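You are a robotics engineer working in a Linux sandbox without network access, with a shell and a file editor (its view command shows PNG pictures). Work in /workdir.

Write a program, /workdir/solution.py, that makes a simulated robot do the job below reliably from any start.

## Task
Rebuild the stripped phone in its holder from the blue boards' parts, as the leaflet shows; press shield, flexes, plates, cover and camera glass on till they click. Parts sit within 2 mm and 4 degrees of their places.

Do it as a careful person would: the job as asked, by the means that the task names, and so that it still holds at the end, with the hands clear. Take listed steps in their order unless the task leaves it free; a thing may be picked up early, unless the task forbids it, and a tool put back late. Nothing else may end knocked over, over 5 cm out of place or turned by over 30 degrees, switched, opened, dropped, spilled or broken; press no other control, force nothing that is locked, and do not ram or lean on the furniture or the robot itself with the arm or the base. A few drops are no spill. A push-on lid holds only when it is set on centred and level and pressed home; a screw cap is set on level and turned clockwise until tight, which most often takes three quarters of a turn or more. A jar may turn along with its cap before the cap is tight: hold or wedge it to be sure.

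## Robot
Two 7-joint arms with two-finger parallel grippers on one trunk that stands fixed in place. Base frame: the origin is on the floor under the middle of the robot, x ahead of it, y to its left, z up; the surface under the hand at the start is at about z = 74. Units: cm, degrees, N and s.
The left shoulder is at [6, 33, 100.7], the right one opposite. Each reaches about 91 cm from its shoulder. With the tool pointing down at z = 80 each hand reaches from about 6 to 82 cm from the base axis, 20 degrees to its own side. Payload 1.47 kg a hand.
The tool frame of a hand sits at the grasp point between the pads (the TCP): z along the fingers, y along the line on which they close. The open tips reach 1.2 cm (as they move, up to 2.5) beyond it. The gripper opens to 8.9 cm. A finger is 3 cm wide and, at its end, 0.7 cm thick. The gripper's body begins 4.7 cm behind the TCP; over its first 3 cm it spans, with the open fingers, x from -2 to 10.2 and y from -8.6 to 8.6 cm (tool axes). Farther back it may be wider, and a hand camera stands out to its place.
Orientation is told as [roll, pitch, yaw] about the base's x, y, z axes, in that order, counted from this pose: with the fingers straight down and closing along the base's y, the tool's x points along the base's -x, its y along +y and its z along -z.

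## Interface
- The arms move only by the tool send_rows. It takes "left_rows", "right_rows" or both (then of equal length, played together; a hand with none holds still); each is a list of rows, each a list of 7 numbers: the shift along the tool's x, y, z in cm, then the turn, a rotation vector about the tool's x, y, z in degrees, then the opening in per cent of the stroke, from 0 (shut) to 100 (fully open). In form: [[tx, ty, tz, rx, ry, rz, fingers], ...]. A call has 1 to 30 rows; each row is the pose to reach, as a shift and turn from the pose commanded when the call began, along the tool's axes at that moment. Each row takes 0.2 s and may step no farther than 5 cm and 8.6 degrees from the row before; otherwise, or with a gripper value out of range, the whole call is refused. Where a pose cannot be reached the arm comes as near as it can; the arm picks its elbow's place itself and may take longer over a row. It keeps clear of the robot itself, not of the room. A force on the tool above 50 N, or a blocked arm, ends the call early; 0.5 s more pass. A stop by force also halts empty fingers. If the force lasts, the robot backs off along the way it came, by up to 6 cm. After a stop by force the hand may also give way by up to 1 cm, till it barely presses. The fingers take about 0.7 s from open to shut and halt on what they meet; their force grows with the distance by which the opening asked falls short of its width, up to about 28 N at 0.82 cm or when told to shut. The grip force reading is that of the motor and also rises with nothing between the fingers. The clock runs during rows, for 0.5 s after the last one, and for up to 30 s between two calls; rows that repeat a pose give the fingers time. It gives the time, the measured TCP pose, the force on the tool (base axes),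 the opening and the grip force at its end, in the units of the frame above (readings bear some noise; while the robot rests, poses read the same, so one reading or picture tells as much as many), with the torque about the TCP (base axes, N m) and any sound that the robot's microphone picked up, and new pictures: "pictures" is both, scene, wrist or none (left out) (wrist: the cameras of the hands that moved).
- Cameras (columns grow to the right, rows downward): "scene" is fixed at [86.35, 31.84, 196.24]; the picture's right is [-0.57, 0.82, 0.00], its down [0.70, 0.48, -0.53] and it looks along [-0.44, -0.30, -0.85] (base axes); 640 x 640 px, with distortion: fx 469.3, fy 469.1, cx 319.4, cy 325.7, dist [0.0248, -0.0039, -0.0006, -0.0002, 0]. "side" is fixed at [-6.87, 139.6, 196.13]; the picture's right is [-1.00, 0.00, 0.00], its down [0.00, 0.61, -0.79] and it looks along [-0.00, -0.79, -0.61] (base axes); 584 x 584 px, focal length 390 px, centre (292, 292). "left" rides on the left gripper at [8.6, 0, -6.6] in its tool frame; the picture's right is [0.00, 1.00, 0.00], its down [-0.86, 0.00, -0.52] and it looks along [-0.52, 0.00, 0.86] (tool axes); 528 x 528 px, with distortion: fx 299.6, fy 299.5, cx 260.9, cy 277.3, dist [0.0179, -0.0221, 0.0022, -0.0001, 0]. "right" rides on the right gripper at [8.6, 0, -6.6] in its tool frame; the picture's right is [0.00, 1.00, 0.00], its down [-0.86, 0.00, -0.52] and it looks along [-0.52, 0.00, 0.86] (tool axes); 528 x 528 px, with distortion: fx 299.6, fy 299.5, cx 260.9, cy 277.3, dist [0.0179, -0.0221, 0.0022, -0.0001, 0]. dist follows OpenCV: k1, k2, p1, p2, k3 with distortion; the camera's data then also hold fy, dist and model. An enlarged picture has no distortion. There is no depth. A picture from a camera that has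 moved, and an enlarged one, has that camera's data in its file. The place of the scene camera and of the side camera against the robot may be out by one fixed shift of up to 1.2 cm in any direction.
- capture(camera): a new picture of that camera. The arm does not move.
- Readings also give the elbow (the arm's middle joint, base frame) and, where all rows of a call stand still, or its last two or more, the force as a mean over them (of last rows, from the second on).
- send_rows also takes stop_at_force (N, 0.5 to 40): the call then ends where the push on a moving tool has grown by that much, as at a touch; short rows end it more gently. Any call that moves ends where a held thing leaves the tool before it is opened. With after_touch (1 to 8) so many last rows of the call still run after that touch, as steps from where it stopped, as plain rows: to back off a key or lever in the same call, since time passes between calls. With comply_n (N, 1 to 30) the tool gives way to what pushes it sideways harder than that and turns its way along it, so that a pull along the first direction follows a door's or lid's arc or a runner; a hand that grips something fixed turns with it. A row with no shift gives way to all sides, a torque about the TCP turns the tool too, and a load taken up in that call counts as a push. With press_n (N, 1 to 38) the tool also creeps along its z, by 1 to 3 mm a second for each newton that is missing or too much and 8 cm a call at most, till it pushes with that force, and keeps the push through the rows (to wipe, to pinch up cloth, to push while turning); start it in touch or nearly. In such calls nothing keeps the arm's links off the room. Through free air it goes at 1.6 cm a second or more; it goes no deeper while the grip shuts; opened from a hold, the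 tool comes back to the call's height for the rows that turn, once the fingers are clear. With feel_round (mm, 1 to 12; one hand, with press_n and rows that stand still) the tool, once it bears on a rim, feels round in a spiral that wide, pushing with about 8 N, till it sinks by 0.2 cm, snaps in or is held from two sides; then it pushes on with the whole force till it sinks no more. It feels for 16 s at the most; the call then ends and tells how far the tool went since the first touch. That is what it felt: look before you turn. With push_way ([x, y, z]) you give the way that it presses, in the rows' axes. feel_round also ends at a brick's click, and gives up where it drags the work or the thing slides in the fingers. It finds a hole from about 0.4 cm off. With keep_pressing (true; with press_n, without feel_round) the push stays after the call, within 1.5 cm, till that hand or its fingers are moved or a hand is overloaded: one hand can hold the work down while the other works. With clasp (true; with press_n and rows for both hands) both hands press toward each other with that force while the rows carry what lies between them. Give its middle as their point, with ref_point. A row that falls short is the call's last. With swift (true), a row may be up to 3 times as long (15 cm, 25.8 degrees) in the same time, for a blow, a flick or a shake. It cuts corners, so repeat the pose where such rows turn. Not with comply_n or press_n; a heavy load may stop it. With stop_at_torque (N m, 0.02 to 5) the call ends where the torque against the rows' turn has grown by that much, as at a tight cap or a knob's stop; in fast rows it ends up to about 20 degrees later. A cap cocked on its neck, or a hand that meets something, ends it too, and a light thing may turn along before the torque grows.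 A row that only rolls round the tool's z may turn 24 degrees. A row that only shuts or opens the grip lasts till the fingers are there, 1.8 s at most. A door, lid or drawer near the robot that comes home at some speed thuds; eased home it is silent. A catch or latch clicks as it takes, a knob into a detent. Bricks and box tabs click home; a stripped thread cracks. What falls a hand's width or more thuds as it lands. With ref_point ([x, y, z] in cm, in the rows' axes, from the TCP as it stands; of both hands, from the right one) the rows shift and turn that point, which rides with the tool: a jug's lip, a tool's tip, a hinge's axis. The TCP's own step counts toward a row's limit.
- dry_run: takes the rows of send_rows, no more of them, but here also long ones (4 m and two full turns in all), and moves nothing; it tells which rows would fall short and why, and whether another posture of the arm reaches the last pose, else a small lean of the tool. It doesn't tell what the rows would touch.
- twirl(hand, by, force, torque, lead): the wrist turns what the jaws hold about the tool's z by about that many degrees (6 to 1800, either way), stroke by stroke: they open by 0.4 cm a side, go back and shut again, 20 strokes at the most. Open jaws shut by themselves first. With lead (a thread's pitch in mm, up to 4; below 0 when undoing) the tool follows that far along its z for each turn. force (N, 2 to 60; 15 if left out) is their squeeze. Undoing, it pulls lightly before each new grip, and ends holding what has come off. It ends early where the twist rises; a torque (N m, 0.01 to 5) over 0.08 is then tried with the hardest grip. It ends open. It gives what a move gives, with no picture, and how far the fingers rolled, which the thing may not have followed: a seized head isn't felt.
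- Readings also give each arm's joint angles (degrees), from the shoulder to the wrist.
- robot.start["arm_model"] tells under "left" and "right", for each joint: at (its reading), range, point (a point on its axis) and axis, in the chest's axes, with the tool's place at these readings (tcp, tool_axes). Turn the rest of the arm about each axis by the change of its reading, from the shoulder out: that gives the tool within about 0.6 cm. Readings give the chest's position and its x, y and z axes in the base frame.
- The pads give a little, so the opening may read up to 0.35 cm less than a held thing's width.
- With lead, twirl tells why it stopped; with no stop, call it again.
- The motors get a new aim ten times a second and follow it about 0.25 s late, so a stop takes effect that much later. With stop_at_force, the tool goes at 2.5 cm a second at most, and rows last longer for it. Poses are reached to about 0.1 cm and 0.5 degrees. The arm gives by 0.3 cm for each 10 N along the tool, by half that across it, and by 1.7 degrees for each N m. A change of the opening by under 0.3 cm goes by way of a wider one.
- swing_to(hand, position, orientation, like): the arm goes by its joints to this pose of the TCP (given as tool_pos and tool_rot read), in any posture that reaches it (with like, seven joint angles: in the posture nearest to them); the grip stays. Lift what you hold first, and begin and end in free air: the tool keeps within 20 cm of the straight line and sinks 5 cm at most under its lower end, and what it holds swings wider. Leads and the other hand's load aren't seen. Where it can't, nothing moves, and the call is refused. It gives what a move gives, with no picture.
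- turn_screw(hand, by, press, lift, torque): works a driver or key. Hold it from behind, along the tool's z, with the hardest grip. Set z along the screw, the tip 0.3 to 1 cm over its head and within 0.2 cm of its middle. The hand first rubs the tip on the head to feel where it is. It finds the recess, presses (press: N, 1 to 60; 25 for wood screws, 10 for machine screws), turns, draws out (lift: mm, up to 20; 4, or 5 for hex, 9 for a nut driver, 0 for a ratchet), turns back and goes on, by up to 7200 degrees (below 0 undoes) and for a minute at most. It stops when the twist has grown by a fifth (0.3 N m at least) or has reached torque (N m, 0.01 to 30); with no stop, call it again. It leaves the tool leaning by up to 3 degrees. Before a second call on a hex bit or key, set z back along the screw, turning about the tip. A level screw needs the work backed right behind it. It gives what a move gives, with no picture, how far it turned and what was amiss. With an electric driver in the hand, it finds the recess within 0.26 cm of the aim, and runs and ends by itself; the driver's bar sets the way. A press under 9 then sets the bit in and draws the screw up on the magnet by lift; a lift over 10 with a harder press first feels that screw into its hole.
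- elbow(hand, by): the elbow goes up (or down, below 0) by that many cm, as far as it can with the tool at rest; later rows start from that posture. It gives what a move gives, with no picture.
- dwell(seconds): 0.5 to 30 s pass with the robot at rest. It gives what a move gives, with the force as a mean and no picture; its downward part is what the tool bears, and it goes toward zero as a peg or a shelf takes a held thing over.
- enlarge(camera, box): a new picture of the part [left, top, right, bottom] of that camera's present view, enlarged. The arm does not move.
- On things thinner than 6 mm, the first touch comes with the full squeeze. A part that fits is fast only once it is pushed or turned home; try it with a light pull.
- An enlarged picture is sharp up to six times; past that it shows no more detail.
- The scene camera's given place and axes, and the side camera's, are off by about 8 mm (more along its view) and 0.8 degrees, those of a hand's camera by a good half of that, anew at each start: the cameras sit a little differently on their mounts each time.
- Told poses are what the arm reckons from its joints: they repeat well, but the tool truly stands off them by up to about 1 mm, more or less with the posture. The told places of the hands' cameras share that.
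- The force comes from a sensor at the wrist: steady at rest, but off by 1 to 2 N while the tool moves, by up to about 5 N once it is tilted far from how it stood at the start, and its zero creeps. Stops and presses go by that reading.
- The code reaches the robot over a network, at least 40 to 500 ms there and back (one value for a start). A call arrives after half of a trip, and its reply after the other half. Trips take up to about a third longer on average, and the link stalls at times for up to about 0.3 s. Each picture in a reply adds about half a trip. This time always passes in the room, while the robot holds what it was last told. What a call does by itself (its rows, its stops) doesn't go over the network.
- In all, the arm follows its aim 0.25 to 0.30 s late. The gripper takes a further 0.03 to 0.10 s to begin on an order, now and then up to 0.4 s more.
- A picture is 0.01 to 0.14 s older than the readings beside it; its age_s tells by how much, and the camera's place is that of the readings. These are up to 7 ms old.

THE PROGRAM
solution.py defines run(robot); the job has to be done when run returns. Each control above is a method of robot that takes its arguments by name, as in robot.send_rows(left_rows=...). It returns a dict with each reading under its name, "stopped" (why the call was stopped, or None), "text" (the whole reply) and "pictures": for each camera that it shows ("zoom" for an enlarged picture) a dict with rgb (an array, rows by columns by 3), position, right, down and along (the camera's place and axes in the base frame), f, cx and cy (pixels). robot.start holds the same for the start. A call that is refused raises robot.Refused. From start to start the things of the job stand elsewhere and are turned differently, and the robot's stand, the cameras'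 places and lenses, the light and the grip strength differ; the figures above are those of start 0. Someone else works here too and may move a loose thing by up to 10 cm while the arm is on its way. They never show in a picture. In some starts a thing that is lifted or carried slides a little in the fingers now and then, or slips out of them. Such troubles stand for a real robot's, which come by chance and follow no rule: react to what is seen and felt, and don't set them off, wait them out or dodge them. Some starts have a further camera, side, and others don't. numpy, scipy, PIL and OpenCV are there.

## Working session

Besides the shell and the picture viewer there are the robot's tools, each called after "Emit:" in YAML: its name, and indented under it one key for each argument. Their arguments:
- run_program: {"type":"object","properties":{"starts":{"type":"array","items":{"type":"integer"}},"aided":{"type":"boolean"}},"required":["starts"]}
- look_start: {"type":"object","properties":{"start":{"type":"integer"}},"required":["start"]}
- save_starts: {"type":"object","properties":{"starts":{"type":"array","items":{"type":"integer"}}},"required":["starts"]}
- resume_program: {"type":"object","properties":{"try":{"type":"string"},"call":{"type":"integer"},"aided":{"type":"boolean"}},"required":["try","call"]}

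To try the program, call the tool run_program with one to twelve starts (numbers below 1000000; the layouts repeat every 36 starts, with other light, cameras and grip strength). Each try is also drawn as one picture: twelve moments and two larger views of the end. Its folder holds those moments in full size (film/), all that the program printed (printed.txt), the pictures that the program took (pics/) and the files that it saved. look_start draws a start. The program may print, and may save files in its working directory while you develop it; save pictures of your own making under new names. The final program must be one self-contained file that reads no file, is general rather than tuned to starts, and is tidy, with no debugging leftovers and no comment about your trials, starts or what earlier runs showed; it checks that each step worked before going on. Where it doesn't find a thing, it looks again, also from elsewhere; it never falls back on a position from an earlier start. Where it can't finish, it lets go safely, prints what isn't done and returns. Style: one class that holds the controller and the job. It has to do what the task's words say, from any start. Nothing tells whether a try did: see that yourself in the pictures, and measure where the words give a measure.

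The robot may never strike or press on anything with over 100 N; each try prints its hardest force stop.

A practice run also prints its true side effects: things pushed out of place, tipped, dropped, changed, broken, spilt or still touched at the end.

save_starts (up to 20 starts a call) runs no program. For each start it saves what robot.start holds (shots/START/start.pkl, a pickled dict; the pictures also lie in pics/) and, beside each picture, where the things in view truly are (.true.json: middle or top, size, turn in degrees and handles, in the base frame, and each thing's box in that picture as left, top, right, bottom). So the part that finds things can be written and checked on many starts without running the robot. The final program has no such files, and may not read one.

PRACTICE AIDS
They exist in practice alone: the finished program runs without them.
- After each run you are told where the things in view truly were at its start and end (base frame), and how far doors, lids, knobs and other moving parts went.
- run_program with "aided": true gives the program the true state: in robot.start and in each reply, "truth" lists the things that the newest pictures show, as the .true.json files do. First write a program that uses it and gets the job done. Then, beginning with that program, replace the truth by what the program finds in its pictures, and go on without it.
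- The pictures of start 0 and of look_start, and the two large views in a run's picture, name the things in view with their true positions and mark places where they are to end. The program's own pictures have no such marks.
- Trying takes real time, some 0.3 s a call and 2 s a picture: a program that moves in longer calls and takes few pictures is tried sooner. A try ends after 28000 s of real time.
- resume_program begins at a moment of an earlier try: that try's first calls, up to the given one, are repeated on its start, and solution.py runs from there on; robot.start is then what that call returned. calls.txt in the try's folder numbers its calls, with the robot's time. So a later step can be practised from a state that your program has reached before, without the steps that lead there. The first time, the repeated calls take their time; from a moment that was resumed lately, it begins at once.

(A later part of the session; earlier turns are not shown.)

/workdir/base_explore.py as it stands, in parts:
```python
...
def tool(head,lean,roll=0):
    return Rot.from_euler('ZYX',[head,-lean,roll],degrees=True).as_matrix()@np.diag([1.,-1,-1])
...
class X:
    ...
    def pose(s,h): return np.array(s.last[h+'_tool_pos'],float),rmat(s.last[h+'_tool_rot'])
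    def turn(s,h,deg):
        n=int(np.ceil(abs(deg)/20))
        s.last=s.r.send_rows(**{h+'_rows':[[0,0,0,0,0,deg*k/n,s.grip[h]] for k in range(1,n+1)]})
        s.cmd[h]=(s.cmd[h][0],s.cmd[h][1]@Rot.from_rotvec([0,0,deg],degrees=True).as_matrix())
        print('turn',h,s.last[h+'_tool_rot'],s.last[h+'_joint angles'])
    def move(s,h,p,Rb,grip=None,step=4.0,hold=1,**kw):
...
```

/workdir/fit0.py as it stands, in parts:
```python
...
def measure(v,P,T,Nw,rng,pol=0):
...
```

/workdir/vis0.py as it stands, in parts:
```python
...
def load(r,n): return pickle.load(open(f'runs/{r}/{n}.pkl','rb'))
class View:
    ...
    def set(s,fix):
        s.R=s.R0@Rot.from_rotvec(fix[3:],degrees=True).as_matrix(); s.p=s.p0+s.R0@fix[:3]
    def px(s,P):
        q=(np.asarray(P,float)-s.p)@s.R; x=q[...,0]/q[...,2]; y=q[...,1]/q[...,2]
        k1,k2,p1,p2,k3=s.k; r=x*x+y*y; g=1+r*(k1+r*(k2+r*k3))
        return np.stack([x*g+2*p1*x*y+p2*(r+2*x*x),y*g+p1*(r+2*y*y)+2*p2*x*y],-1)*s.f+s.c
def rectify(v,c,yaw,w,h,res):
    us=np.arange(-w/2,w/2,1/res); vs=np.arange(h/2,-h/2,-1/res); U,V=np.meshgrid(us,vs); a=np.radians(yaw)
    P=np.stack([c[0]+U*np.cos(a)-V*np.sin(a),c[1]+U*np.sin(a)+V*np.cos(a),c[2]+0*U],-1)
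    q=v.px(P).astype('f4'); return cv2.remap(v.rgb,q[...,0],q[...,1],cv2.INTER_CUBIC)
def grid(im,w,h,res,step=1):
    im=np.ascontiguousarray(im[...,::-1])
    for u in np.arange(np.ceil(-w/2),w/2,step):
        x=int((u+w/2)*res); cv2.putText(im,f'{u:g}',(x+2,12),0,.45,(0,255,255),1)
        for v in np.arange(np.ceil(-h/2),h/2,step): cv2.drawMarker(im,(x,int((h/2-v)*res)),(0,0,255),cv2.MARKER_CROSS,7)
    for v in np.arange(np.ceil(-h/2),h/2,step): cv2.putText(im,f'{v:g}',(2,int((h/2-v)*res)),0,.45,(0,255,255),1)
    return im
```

View /workdir/tmp/a.png

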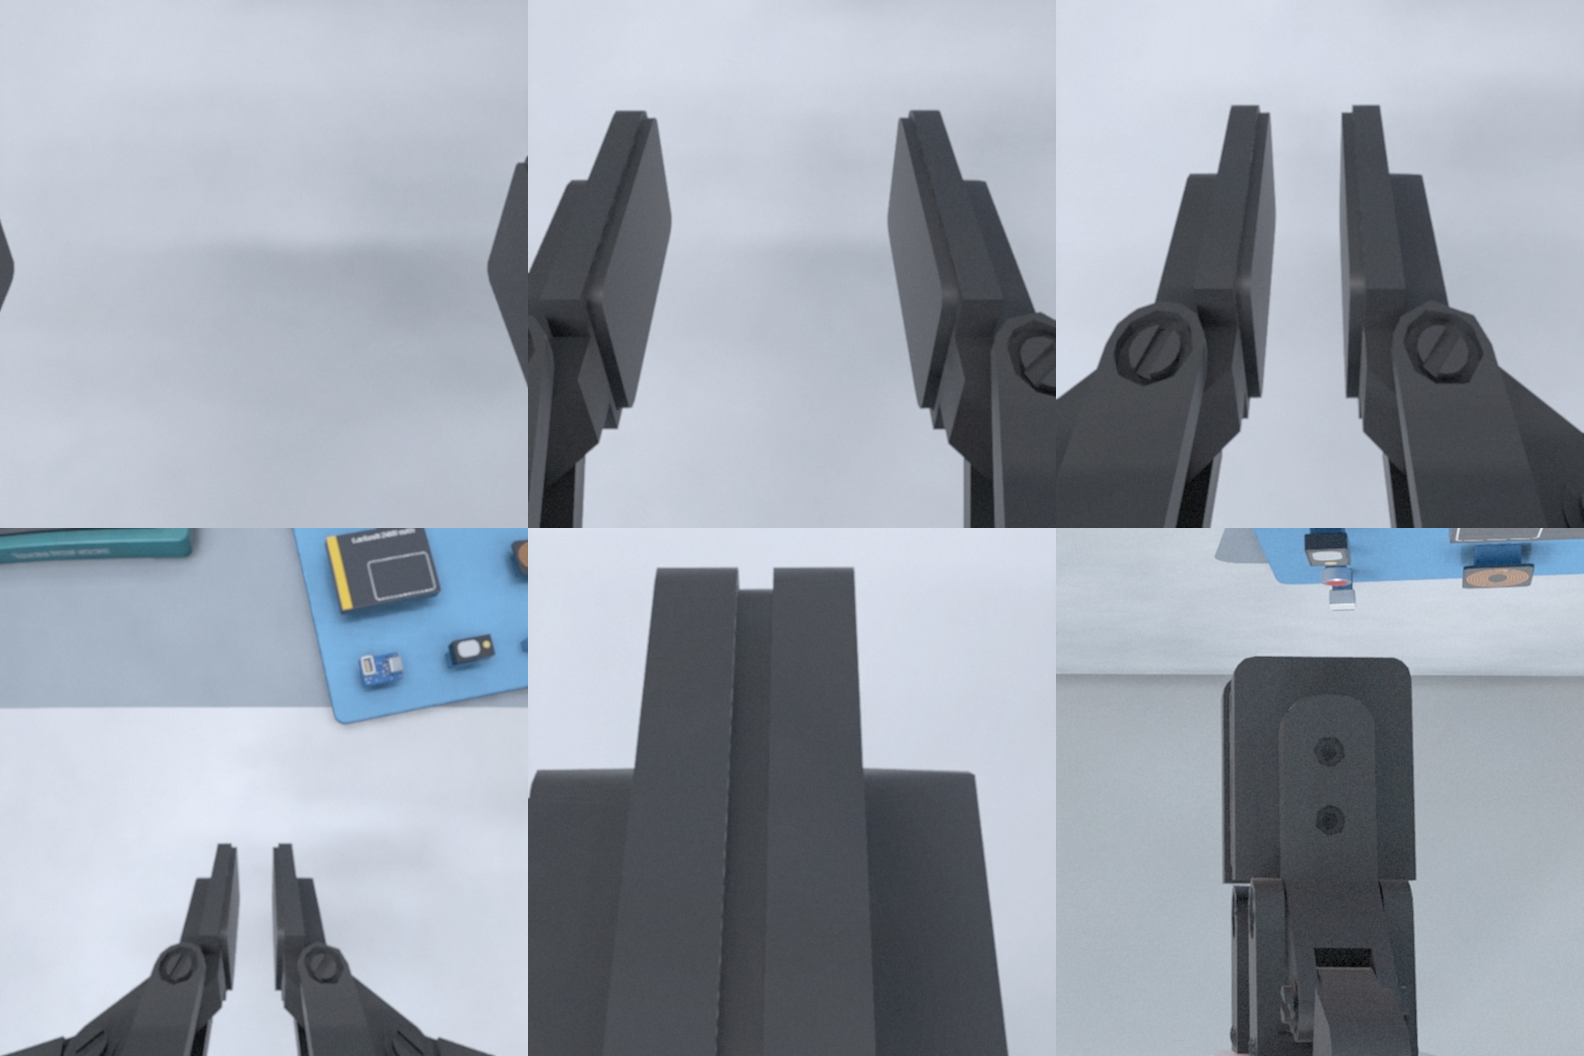

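```bash
cd /workdir; cat base_explore.py > solution.py; cat >> solution.py <<'EOF'
def run(robot):
    x=X(robot); log=[]
    x.turn('right',180)
    R=tool(0,33); p=np.array([70,-2,83.])
    x.move('left',[40,35,104],x.cmd['left'][1])
    x.move('right',p,R,grip=15,hold=3)
    def rec(tag,q,**k):
        r=x.move('right',q,R,**k); log.append((tag,np.array(q),x.pose('right'),r['right_joint angles'],r['right_ft_force'],r['t']))
    for i in range(30): rec('x',p+[.01*i,0,0],hold=0)
    for i in range(30): rec('xb',p+[.3-.01*i,0,0],hold=0)
    for i in range(30): rec('z',p+[0,0,-.02*i],hold=0)
    rng=np.random.default_rng(0)
    for i in range(25):
        rec('away',p+rng.normal(size=3)*.4,hold=0); rec('back',p,hold=0); rec('wait',p,hold=5)
    for i in range(10):
        rec('away',p+[0,0,.5],hold=0); rec('down',p,hold=0,step=.1)
    for lean in (0,15,33,50,65):
        R=tool(0,lean); q=np.array([52,-18,78.])
        x.move('right',q,R,hold=1)
        x.move('right',q-[0,0,3],R,step=.15,hold=0,stop_at_force=2)
        q=x.pose('right')[0]
        for d in (0,.04,.08,.12,.16,.2): rec(f't{lean}',q-[0,0,d],hold=2)
        x.move('right',q+[0,0,1.5],R)
    pickle.dump(log,open('log.pkl','wb'))
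    import sys; print('\n'*3+'.'*2000)
EOF
```

```text
(no output)
```

Emit:
run_program:
  starts: [0]

```text
start 0: the program ran to its end; ended at 278 s after 233 calls; force stops 0; side effects: none; picture: runs/010_start0/film.png
truly, at the start (base frame, cm): green main board middle [60.7, 19.8, 75.5], turned -83.0 degrees; blue dock board middle [62.3, -21.3, 75.5], turned -78.0 degrees; ear speaker middle [53.1, 20.0, 75.5], turned -83.0 degrees; front camera middle [53.6, 15.9, 75.6], turned -83.0 degrees; main camera middle [54.1, 11.7, 75.7], turned -83.0 degrees; wide camera middle [58.0, 12.2, 75.7], turned -83.0 degrees; speaker box middle [63.4, -26.6, 75.6], turned -78.0 degrees; coin motor middle [64.2, -30.9, 75.5], turned -78.0 degrees; headphone jack middle [65.1, -34.8, 75.6], turned -78.0 degrees; slim battery middle [68.4, -21.4, 75.5], turned -78.0 degrees; charging coil middle [69.8, -31.5, 75.4], turned -78.0 degrees; chip shield middle [62.2, 13.9, 75.3], turned -83.0 degrees; long flex middle [74.2, -21.4, 75.2], turned -78.0 degrees; battery flex middle [74.8, -31.1, 75.2], turned -78.0 degrees; board cover plate middle [67.7, 19.8, 75.4], turned -83.0 degrees; dock cover plate middle [69.4, 14.2, 75.4], turned -83.0 degrees
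truly, at the end (base frame, cm): green main board middle [60.7, 19.8, 75.5], turned -83.0 degrees; blue dock board middle [62.3, -21.3, 75.5], turned -78.0 degrees; ear speaker middle [53.1, 20.0, 75.5], turned -83.0 degrees; front camera middle [53.6, 15.9, 75.6], turned -83.0 degrees; main camera middle [54.1, 11.7, 75.7], turned -83.0 degrees; wide camera middle [58.0, 12.2, 75.7], turned -83.0 degrees; speaker box middle [63.4, -26.6, 75.6], turned -78.0 degrees; coin motor middle [64.2, -30.9, 75.5], turned -78.0 degrees; headphone jack middle [65.1, -34.8, 75.6], turned -78.0 degrees; slim battery middle [68.4, -21.4, 75.5], turned -78.0 degrees; charging coil middle [69.8, -31.5, 75.4], turned -78.0 degrees; chip shield middle [62.2, 13.9, 75.3], turned -83.0 degrees; long flex middle [74.2, -21.4, 75.2], turned -78.0 degrees; battery flex middle [74.8, -31.1, 75.2], turned -78.0 degrees; board cover plate middle [67.7, 19.8, 75.4], turned -83.0 degrees; dock cover plate middle [69.4, 14.2, 75.4], turned -83.0 degrees
right [ 51.96 -17.95  76.29] err [ 0.   -0.03  0.14] [ 0.  -0.3  0.2] F [-1.1, 0.4, 4.5] gap 1.36 0.1 None 275.8 [82.3, 67.2, -44.0, 149.5, 23.8, -59.0, 54.3] []
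move right [ 51.96 -17.95  76.25] err [ 0.   -0.03  0.18] [ 0.  -0.3  0.2] F [-1.1, 0.2, 4.5] gap 1.36 0.1 None 277.1 [82.3, 67.2, -44.0, 149.5, 23.8, -59.0, 54.3] []
move right [ 51.96 -17.95  77.95] err [-0.06  0.   -0.09] [ 0.  -0.1  0.3] F [0.1, 0.3, -0.4] gap 1.36 0.0 None 278.2 [83.0, 64.0, -45.7, 151.3, 22.2, -58.3, 52.9] []



................................................................................................................................................................................................................................................................................................................................................................................................................................................................................................................................................................................................................................................................................................................................................................................................................................................................................................................................................................................................................................................................................................................................................................................................................................................................................................................................................................................................................................................................................................................................................................................................................................................................................................................................................................................................................................................................................................................................................................................................................................................................................
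```

```bash
cd /workdir; python3 - <<'EOF'
import pickle,numpy as np
np.set_printoptions(suppress=True,linewidth=200)
log=pickle.load(open('runs/010_start0/log.pkl','rb'))
p=np.array([70,-2,83.])
for tag in ('x','xb','z'):
    L=[l for l in log if l[0]==tag]
    for a in range(3): print(tag,'xyz'[a],' '.join(f'{(l[2][0][a]-p[a])*100:.0f}' for l in L))
print([l[3] for l in log if l[0]=='x'][::3])
for tag in ('back','wait','down'):
    L=[l for l in log if l[0]==tag]
    for a in range(3): print(tag,'xyz'[a],' '.join(f'{(l[2][0][a]-p[a])*100:.0f}' for l in L))
for lean in (0,15,33,50,65):
    print(lean,[(round(l[1][2],2),float(l[2][0][2]),l[4][2]) for l in log if l[0]==f't{lean}'])
EOF
```

```text
x x -3 5 5 5 5 5 5 5 5 21 20 20 20 20 20 20 20 20 29 28 28 28 32 32 31 32 31 39 39 39
x y -6 2 2 2 2 2 2 2 2 -2 -4 -4 -4 -4 -4 -4 -4 -4 4 3 3 3 -4 -4 -4 -4 -4 1 1 1
x z -4 -3 -3 -2 -2 -2 -2 -2 -3 -4 -5 -5 -4 -5 -5 -5 -5 -5 -2 -3 -3 -3 -4 -4 -4 -4 -4 -4 -4 -4
xb x 39 39 39 39 39 39 32 32 32 32 32 32 27 27 27 19 20 19 19 19 19 19 19 19 5 6 5 5 5 5
xb y 1 1 1 1 1 1 -5 -5 -5 -5 -5 -5 4 4 4 -2 -1 -1 -1 -1 -2 -1 -1 -2 -2 0 0 0 0 0
xb z -4 -4 -4 -4 -4 -4 -5 -5 -5 -5 -5 -5 -5 -5 -5 -4 -3 -3 -3 -3 -3 -3 -3 -3 -8 -8 -8 -8 -8 -8
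z x 5 5 5 5 5 5 5 5 5 5 3 3 3 3 3 4 4 4 4 4 4 4 4 4 4 4 4 4 5 3
z y 0 0 0 0 0 0 0 0 0 0 1 1 1 1 1 2 2 2 2 0 0 0 0 0 -1 -1 -1 -1 -1 2
z z -8 -8 -8 -8 -8 -8 -17 -16 -16 -16 -28 -27 -27 -27 -27 -36 -35 -35 -35 -46 -45 -45 -45 -45 -57 -56 -56 -56 -59 -67
[[46.1, 42.7, -22.1, 94.9, -9.3, 16.5, 41.7], [46.1, 42.9, -22.0, 94.6, -9.3, 16.6, 41.6], [46.1, 42.9, -22.0, 94.6, -9.3, 16.6, 41.6], [45.8, 43.1, -21.9, 94.2, -9.2, 16.7, 41.5], [45.8, 43.1, -21.9, 94.3, -9.2, 16.7, 41.5], [45.8, 43.1, -21.9, 94.3, -9.2, 16.7, 41.5], [45.8, 43.2, -21.8, 93.9, -9.2, 16.9, 41.4], [45.8, 43.2, -21.8, 94.0, -9.2, 16.9, 41.4], [45.6, 43.2, -21.7, 93.9, -9.1, 16.8, 41.3], [45.5, 43.4, -21.7, 93.6, -9.1, 17.0, 41.3]]
back x 8 8 10 6 5 6 13 12 7 8 6 8 10 14 7 3 8 9 6 9 3 10 2 10 10
back y 6 0 0 1 -1 -4 3 0 -10 -3 -1 1 3 -6 -2 -3 1 3 3 -9 0 5 -1 -3 -1
back z -9 -5 -5 -14 -16 -11 -12 -10 -7 -11 -13 -6 -10 -12 -10 -15 -2 -4 -5 -9 -4 -7 -7 -11 -7
wait x 8 8 10 7 7 6 13 14 8 8 7 9 9 10 9 4 7 8 7 8 3 10 4 10 10
wait y 4 -1 0 0 -3 -4 4 0 -7 -4 -2 0 1 0 1 0 -1 -1 -4 -2 -2 2 2 -6 2
wait z -8 -4 -8 -10 -8 -7 -11 -9 -6 -8 -10 -5 -10 -6 -8 -9 -5 -7 -7 -8 -6 -7 -5 -11 -6
down x 8 10 6 10 8 7 7 8 7 11
down y 0 1 -1 0 -1 -3 -2 -1 -5 -2
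down z -6 -4 -5 -6 -7 -6 -7 -3 -8 -6
0 [(np.float64(76.51), 76.51, -0.2), (np.float64(76.47), 76.51, 0.1), (np.float64(76.43), 76.51, 2.2), (np.float64(76.39), 76.51, 2.2), (np.float64(76.35), 76.51, 4.4), (np.float64(76.31), 76.51, 4.3)]
15 [(np.float64(76.82), 76.82, -0.3), (np.float64(76.78), 76.82, -0.1), (np.float64(76.74), 76.81, 2.1), (np.float64(76.7), 76.81, 2.3), (np.float64(76.66), 76.81, 4.3), (np.float64(76.62), 76.81, 4.2)]
33 [(np.float64(76.93), 76.93, 0.0), (np.float64(76.89), 76.93, -0.1), (np.float64(76.85), 76.92, 2.2), (np.float64(76.81), 76.92, 1.9), (np.float64(76.77), 76.92, 2.3), (np.float64(76.73), 76.92, 4.6)]
50 [(np.float64(76.76), 76.76, -0.1), (np.float64(76.72), 76.76, -0.2), (np.float64(76.68), 76.76, 2.0), (np.float64(76.64), 76.76, 2.4), (np.float64(76.6), 76.76, 4.3), (np.float64(76.56), 76.76, 4.4)]
65 [(np.float64(76.45), 76.45, -0.3), (np.float64(76.41), 76.45, -0.4), (np.float64(76.37), 76.44, 2.1), (np.float64(76.33), 76.44, 2.0), (np.float64(76.29), 76.43, 4.5), (np.float64(76.25), 76.43, 4.5)]
```

```bash
cd /workdir
cat > cal2.py <<'EOF'
from fit0 import *
np.set_printoptions(suppress=True)
fx=np.load('tmp/fix_right.npy')[:6]
Rc=np.array([[0,1,0],[-.8555,0,-.5178],[-.5178,0,.8555]]).T; pc=np.array([8.6,0,-6.6])
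V=[]
for n in ('f100','f75','f75z','f50','f50z','f30z','f15z','f5z'):
    p=load('009_start0',n); v=View(p); q,R=p['tool']
    if n=='f100': print('cam in tool',R.T@(v.p0-q),(R.T@v.R0).round(4))
    v.R0=Rot.from_matrix(Rc).as_matrix(); v.p0=pc; V.append((v,p['gap']))
def model(x,gap):
    a,dl,r,A,DL,RR,y0,y1,dg=x; L=np.sqrt(30.25-(gap/2-.894)**2)-2.99; P=[];T=[];N=[]
    for s in (-1,1):
        yi=s*(gap/2+dg)
        for t in np.linspace(-1.1,1.1,12): P.append((t,yi,L+dl));T.append((1,0,0));N.append((0,-s,0))
        for t in np.linspace(.5,3.5,12): P.append((-a,yi,L-t));T.append((0,0,1));N.append((0,-s,0))
        for t in np.radians([15,45,75]): P.append((-a+r-r*np.cos(t),yi,L+dl-r+r*np.sin(t)));T.append((np.sin(t),0,np.cos(t)));N.append((0,-s,0))
        t=np.radians(38.5)
        for y in np.linspace(.2,.45,5): P.append((A-RR+RR*np.cos(t),yi+s*y,L+DL-RR+RR*np.sin(t)));T.append((0,1,0));N.append((np.cos(t),0,np.sin(t)))
        for t in np.linspace(.5,1.3,6): P.append((A,yi+s*y1,L-t));T.append((0,0,1));N.append((0,s,0))
    return np.array(P),np.array(T,float),np.array(N,float)
x0=np.r_[fx,1.5,.05,.3,1.6,.15,.4,.1,.55,0]; sg=np.r_[[.03]*3,[.15]*3,.05,.1,.1,.03,.1,1e-3,1e-3,.1,.1]; x=x0.copy()
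for rng in (10,6,3,2):
    M=[]
    for v,g in V:
        v.set(x[:6]); M.append(measure(v,*model(x[6:],g),rng,1))
    def res(x):
        r=[]
        for (v,g),(q,n,ok,b) in zip(V,M):
            v.set(x[:6]); r.append(((v.px(model(x[6:],g)[0])-q)*n).sum(1)[ok&(b>.03)])
        return np.concatenate(r+[1*(x-x0)/sg])
    s=least_squares(res,x,loss='soft_l1',f_scale=.5,x_scale=sg); x=s.x; print(np.median(abs(s.fun)).round(2),len(s.fun),x.round(3))
for (v,g),(q,n,ok,b) in zip(V,M):
    v.set(x[:6]); e=((v.px(model(x[6:],g)[0])-q)*n).sum(1)*np.where(ok,1,np.nan); e=e.reshape(2,-1)
    print(g,[[round(float(np.nanmedian(e[k,a:b])),1) for a,b in ((0,12),(12,24),(24,27),(27,32),(32,38))] for k in (0,1)])
fl=np.load('tmp/fix_left.npy')[:6]
a=grid(rectify(View(load('006_start0','long_top'),fx),(68.4+4*.978+4*.208,-21.4+4*.208-4*.978,74.5),-78,26,34,22),26,34,22,2)
b=grid(rectify(View(load('007_start0','shield_top'),fl),(60.7+3*.122+4*.9925,19.8-3*.9925+4*.122,74.5),-83,18,34,22),18,34,22,2)
c=grid(rectify(View(load('003_start0','rb'),fx),(68.4+4*.978+4*.208,-21.4+4*.208-4*.978,74.5),-78,26,34,22),26,34,22,2)
d=grid(rectify(View(load('003_start0','lb'),fl),(60.7+3*.122+4*.9925,19.8-3*.9925+4*.122,74.5),-83,18,34,22),18,34,22,2)
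cv2.imwrite('tmp/a.png',np.hstack([c,d,a]))
EOF
python3 cal2.py 2>&1 | grep -v Warn
```

```text
cam in tool [ 8.67437321  0.00588573 -6.60046322] [[ 0.0005 -0.8566 -0.516 ]
 [ 1.      0.0007 -0.0003]
 [ 0.0006 -0.516   0.8566]]
0.24 621 [ 0.267  0.053  0.447 -0.057 -0.191  0.098  1.491 -0.093  0.425  1.543
  0.05   0.4    0.1    0.677  0.013]
0.24 618 [ 0.268  0.056  0.447 -0.035 -0.193  0.097  1.49  -0.089  0.339  1.542
  0.052  0.4    0.1    0.679  0.013]
0.24 618 [ 0.267  0.056  0.447 -0.034 -0.192  0.097  1.49  -0.089  0.328  1.543
  0.052  0.4    0.1    0.679  0.013]
0.24 617 [ 0.268  0.057  0.447 -0.034 -0.194  0.097  1.49  -0.089  0.328  1.542
  0.052  0.4    0.1    0.679  0.013]
8.88 [[0.3, 0.4, 0.5, 0.3, -0.0], [-0.0, 0.1, 0.1, 0.3, 0.3]]
6.68 [[0.4, 0.5, 0.4, 0.1, -0.0], [-0.0, 0.1, 0.1, -0.1, 0.4]]
6.68 [[-0.3, -0.3, -0.3, 0.0, -0.1], [0.1, 0.0, 0.1, 0.0, -0.3]]
4.4 [[0.2, 0.3, 0.4, 0.2, 0.2], [-0.2, -0.2, -0.1, 0.3, 0.7]]
4.4 [[-0.6, -0.6, -0.5, -0.0, 0.2], [-0.3, -0.4, -0.2, -0.2, 0.2]]
2.68 [[0.1, 0.1, 0.1, -0.0, -0.4], [0.3, 0.3, 0.3, -0.1, -0.4]]
1.28 [[0.1, 0.1, 0.1, -0.2, -0.3], [0.5, 0.3, 0.4, -0.1, -0.3]]
0.4 [[-0.0, -0.1, 0.0, -0.0, 0.2], [-0.5, -1.0, -1.0, -0.0, 0.2]]
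```

View /workdir/tmp/a.png

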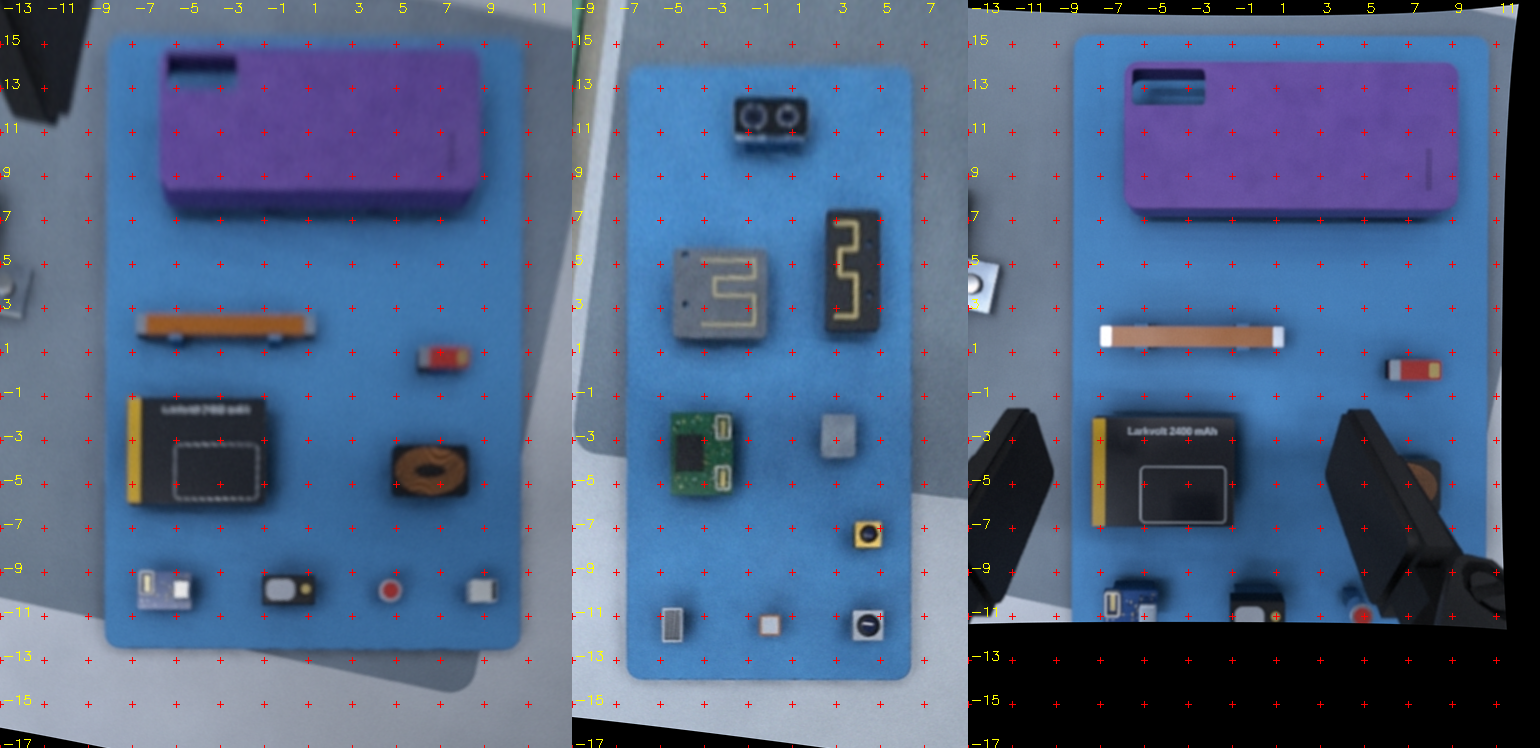

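```bash
cd /workdir; ls; cat base_explore.py; cat vis0.py
```

```text
an1.py
base_explore.py
cal0.py
cal1.py
cal2.py
ex_top.py
fit0.py
pics
runs
shots
solution.py
start0
tmp
vis0.py
import numpy as np, cv2, pickle
from scipy.spatial.transform import Rotation as Rot
R0=np.diag([-1.,1,-1])
def rmat(rpy): return Rot.from_euler('xyz',rpy,degrees=True).as_matrix()@R0
def tool(head,lean,roll=0):
    return Rot.from_euler('ZYX',[head,-lean,roll],degrees=True).as_matrix()@np.diag([1.,-1,-1])
CAM=np.array([8.6,0,-6.6])
def proj(pic,P):
    d=np.array(P,float)-pic['position']; z=d@pic['along']
    return np.array([pic['cx']+pic['f']*(d@pic['right'])/z,pic['cy']+pic['f']*(d@pic['down'])/z]),z
class X:
    def __init__(s,robot):
        s.r=robot; s.last=robot.start; s.n=0; s.grip={'left':100,'right':100}
        s.cmd={h:s.pose(h) for h in('left','right')}
    def pose(s,h): return np.array(s.last[h+'_tool_pos'],float),rmat(s.last[h+'_tool_rot'])
    def turn(s,h,deg):
        n=int(np.ceil(abs(deg)/20))
        s.last=s.r.send_rows(**{h+'_rows':[[0,0,0,0,0,deg*k/n,s.grip[h]] for k in range(1,n+1)]})
        s.cmd[h]=(s.cmd[h][0],s.cmd[h][1]@Rot.from_rotvec([0,0,deg],degrees=True).as_matrix())
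        print('turn',h,s.last[h+'_tool_rot'],s.last[h+'_joint angles'])
    def move(s,h,p,Rb,grip=None,step=4.0,hold=1,**kw):
        if grip is not None: s.grip[h]=grip
        p0,Ra=s.cmd[h]; p=np.array(p,float)
        d=Ra.T@(p-p0); rv=Rot.from_matrix(Ra.T@Rb).as_rotvec(degrees=True)
        n=int(max(1,np.ceil(np.linalg.norm(d)/step),np.ceil(np.linalg.norm(rv)/8)))
        rows=[[*(d*k/n),*(rv*k/n),s.grip[h]] for k in range(1,n+1)]
        rows+= [rows[-1]]*hold
        s.last=s.r.send_rows(**{h+'_rows':[[float(v) for v in r] for r in rows]},**kw)
        short=[l for l in s.last['text'].split('\n') if 'reach' in l or 'sound' in l or 'heard' in l]
        s.cmd[h]=(p,Rb) if not (s.last['stopped'] or short) else s.pose(h)
        q,Rq=s.pose(h)
        print('move',h,np.round(p,2),'err',np.round(q-p,2),np.round(Rot.from_matrix(Rq@Rb.T).as_rotvec(degrees=True),1),'F',s.last[h+'_ft_force'],'gap',s.last[h+'_finger_gap'],s.last[h+'_gripper_force'],s.last['stopped'],s.last['t'],s.last[h+'_joint angles'],short)
        return s.last
    def save(s,name,pic,h):
        pic=dict(pic); pic['tool']=s.pose(h); pic['gap']=s.last[h+'_finger_gap']; pic['hand']=h
        pickle.dump(pic,open(name+'.pkl','wb'))
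    def cap(s,h,name):
        r=s.r.capture(camera=h); s.save(name,r['pictures'][h],h); return r['pictures'][h]
    def zoom(s,h,box,name):
        r=s.r.enlarge(camera=h,box=box); s.save(name,r['pictures']['zoom'],h); return r
    def zat(s,h,pic,P,size,name):
        c,z=proj(pic,P); r=max(size/2*pic['f']/z,44)
        c=np.clip(c,r,527-r)
        return s.zoom(h,[int(c[0]-r),int(c[1]-r),int(c[0]-r)+int(2*r),int(c[1]-r)+int(2*r)],name)
    def view(s,h,cam,R,name):
        s.move(h,np.array(cam)-R@CAM,R,hold=2)
        return s.cap(h,name)
import numpy as np, cv2, pickle
from scipy.spatial.transform import Rotation as Rot
def load(r,n): return pickle.load(open(f'runs/{r}/{n}.pkl','rb'))
class View:
    def __init__(s,pic,fix=np.zeros(6)):
        s.pic=pic; s.rgb=pic['rgb']; s.img=np.sqrt(s.rgb.astype('f4')/255)
        R=np.stack([pic['right'],pic['down'],pic['along']],1).astype(float)
        s.R0=Rot.from_matrix(R).as_matrix(); s.p0=np.array(pic['position'],float); s.set(fix)
        s.f=np.array([pic['f'],pic.get('fy',pic['f'])]); s.c=np.array([pic['cx'],pic['cy']]); s.k=np.array(pic.get('dist',[0]*5),float)
    def set(s,fix):
        s.R=s.R0@Rot.from_rotvec(fix[3:],degrees=True).as_matrix(); s.p=s.p0+s.R0@fix[:3]
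    def px(s,P):
        q=(np.asarray(P,float)-s.p)@s.R; x=q[...,0]/q[...,2]; y=q[...,1]/q[...,2]
        k1,k2,p1,p2,k3=s.k; r=x*x+y*y; g=1+r*(k1+r*(k2+r*k3))
        return np.stack([x*g+2*p1*x*y+p2*(r+2*x*x),y*g+p1*(r+2*y*y)+2*p2*x*y],-1)*s.f+s.c
def rectify(v,c,yaw,w,h,res):
    us=np.arange(-w/2,w/2,1/res); vs=np.arange(h/2,-h/2,-1/res); U,V=np.meshgrid(us,vs); a=np.radians(yaw)
    P=np.stack([c[0]+U*np.cos(a)-V*np.sin(a),c[1]+U*np.sin(a)+V*np.cos(a),c[2]+0*U],-1)
    q=v.px(P).astype('f4'); return cv2.remap(v.rgb,q[...,0],q[...,1],cv2.INTER_CUBIC)
def grid(im,w,h,res,step=1):
    im=np.ascontiguousarray(im[...,::-1])
    for u in np.arange(np.ceil(-w/2),w/2,step):
        x=int((u+w/2)*res); cv2.putText(im,f'{u:g}',(x+2,12),0,.45,(0,255,255),1)
        for v in np.arange(np.ceil(-h/2),h/2,step): cv2.drawMarker(im,(x,int((h/2-v)*res)),(0,0,255),cv2.MARKER_CROSS,7)
    for v in np.arange(np.ceil(-h/2),h/2,step): cv2.putText(im,f'{v:g}',(2,int((h/2-v)*res)),0,.45,(0,255,255),1)
    return im
```

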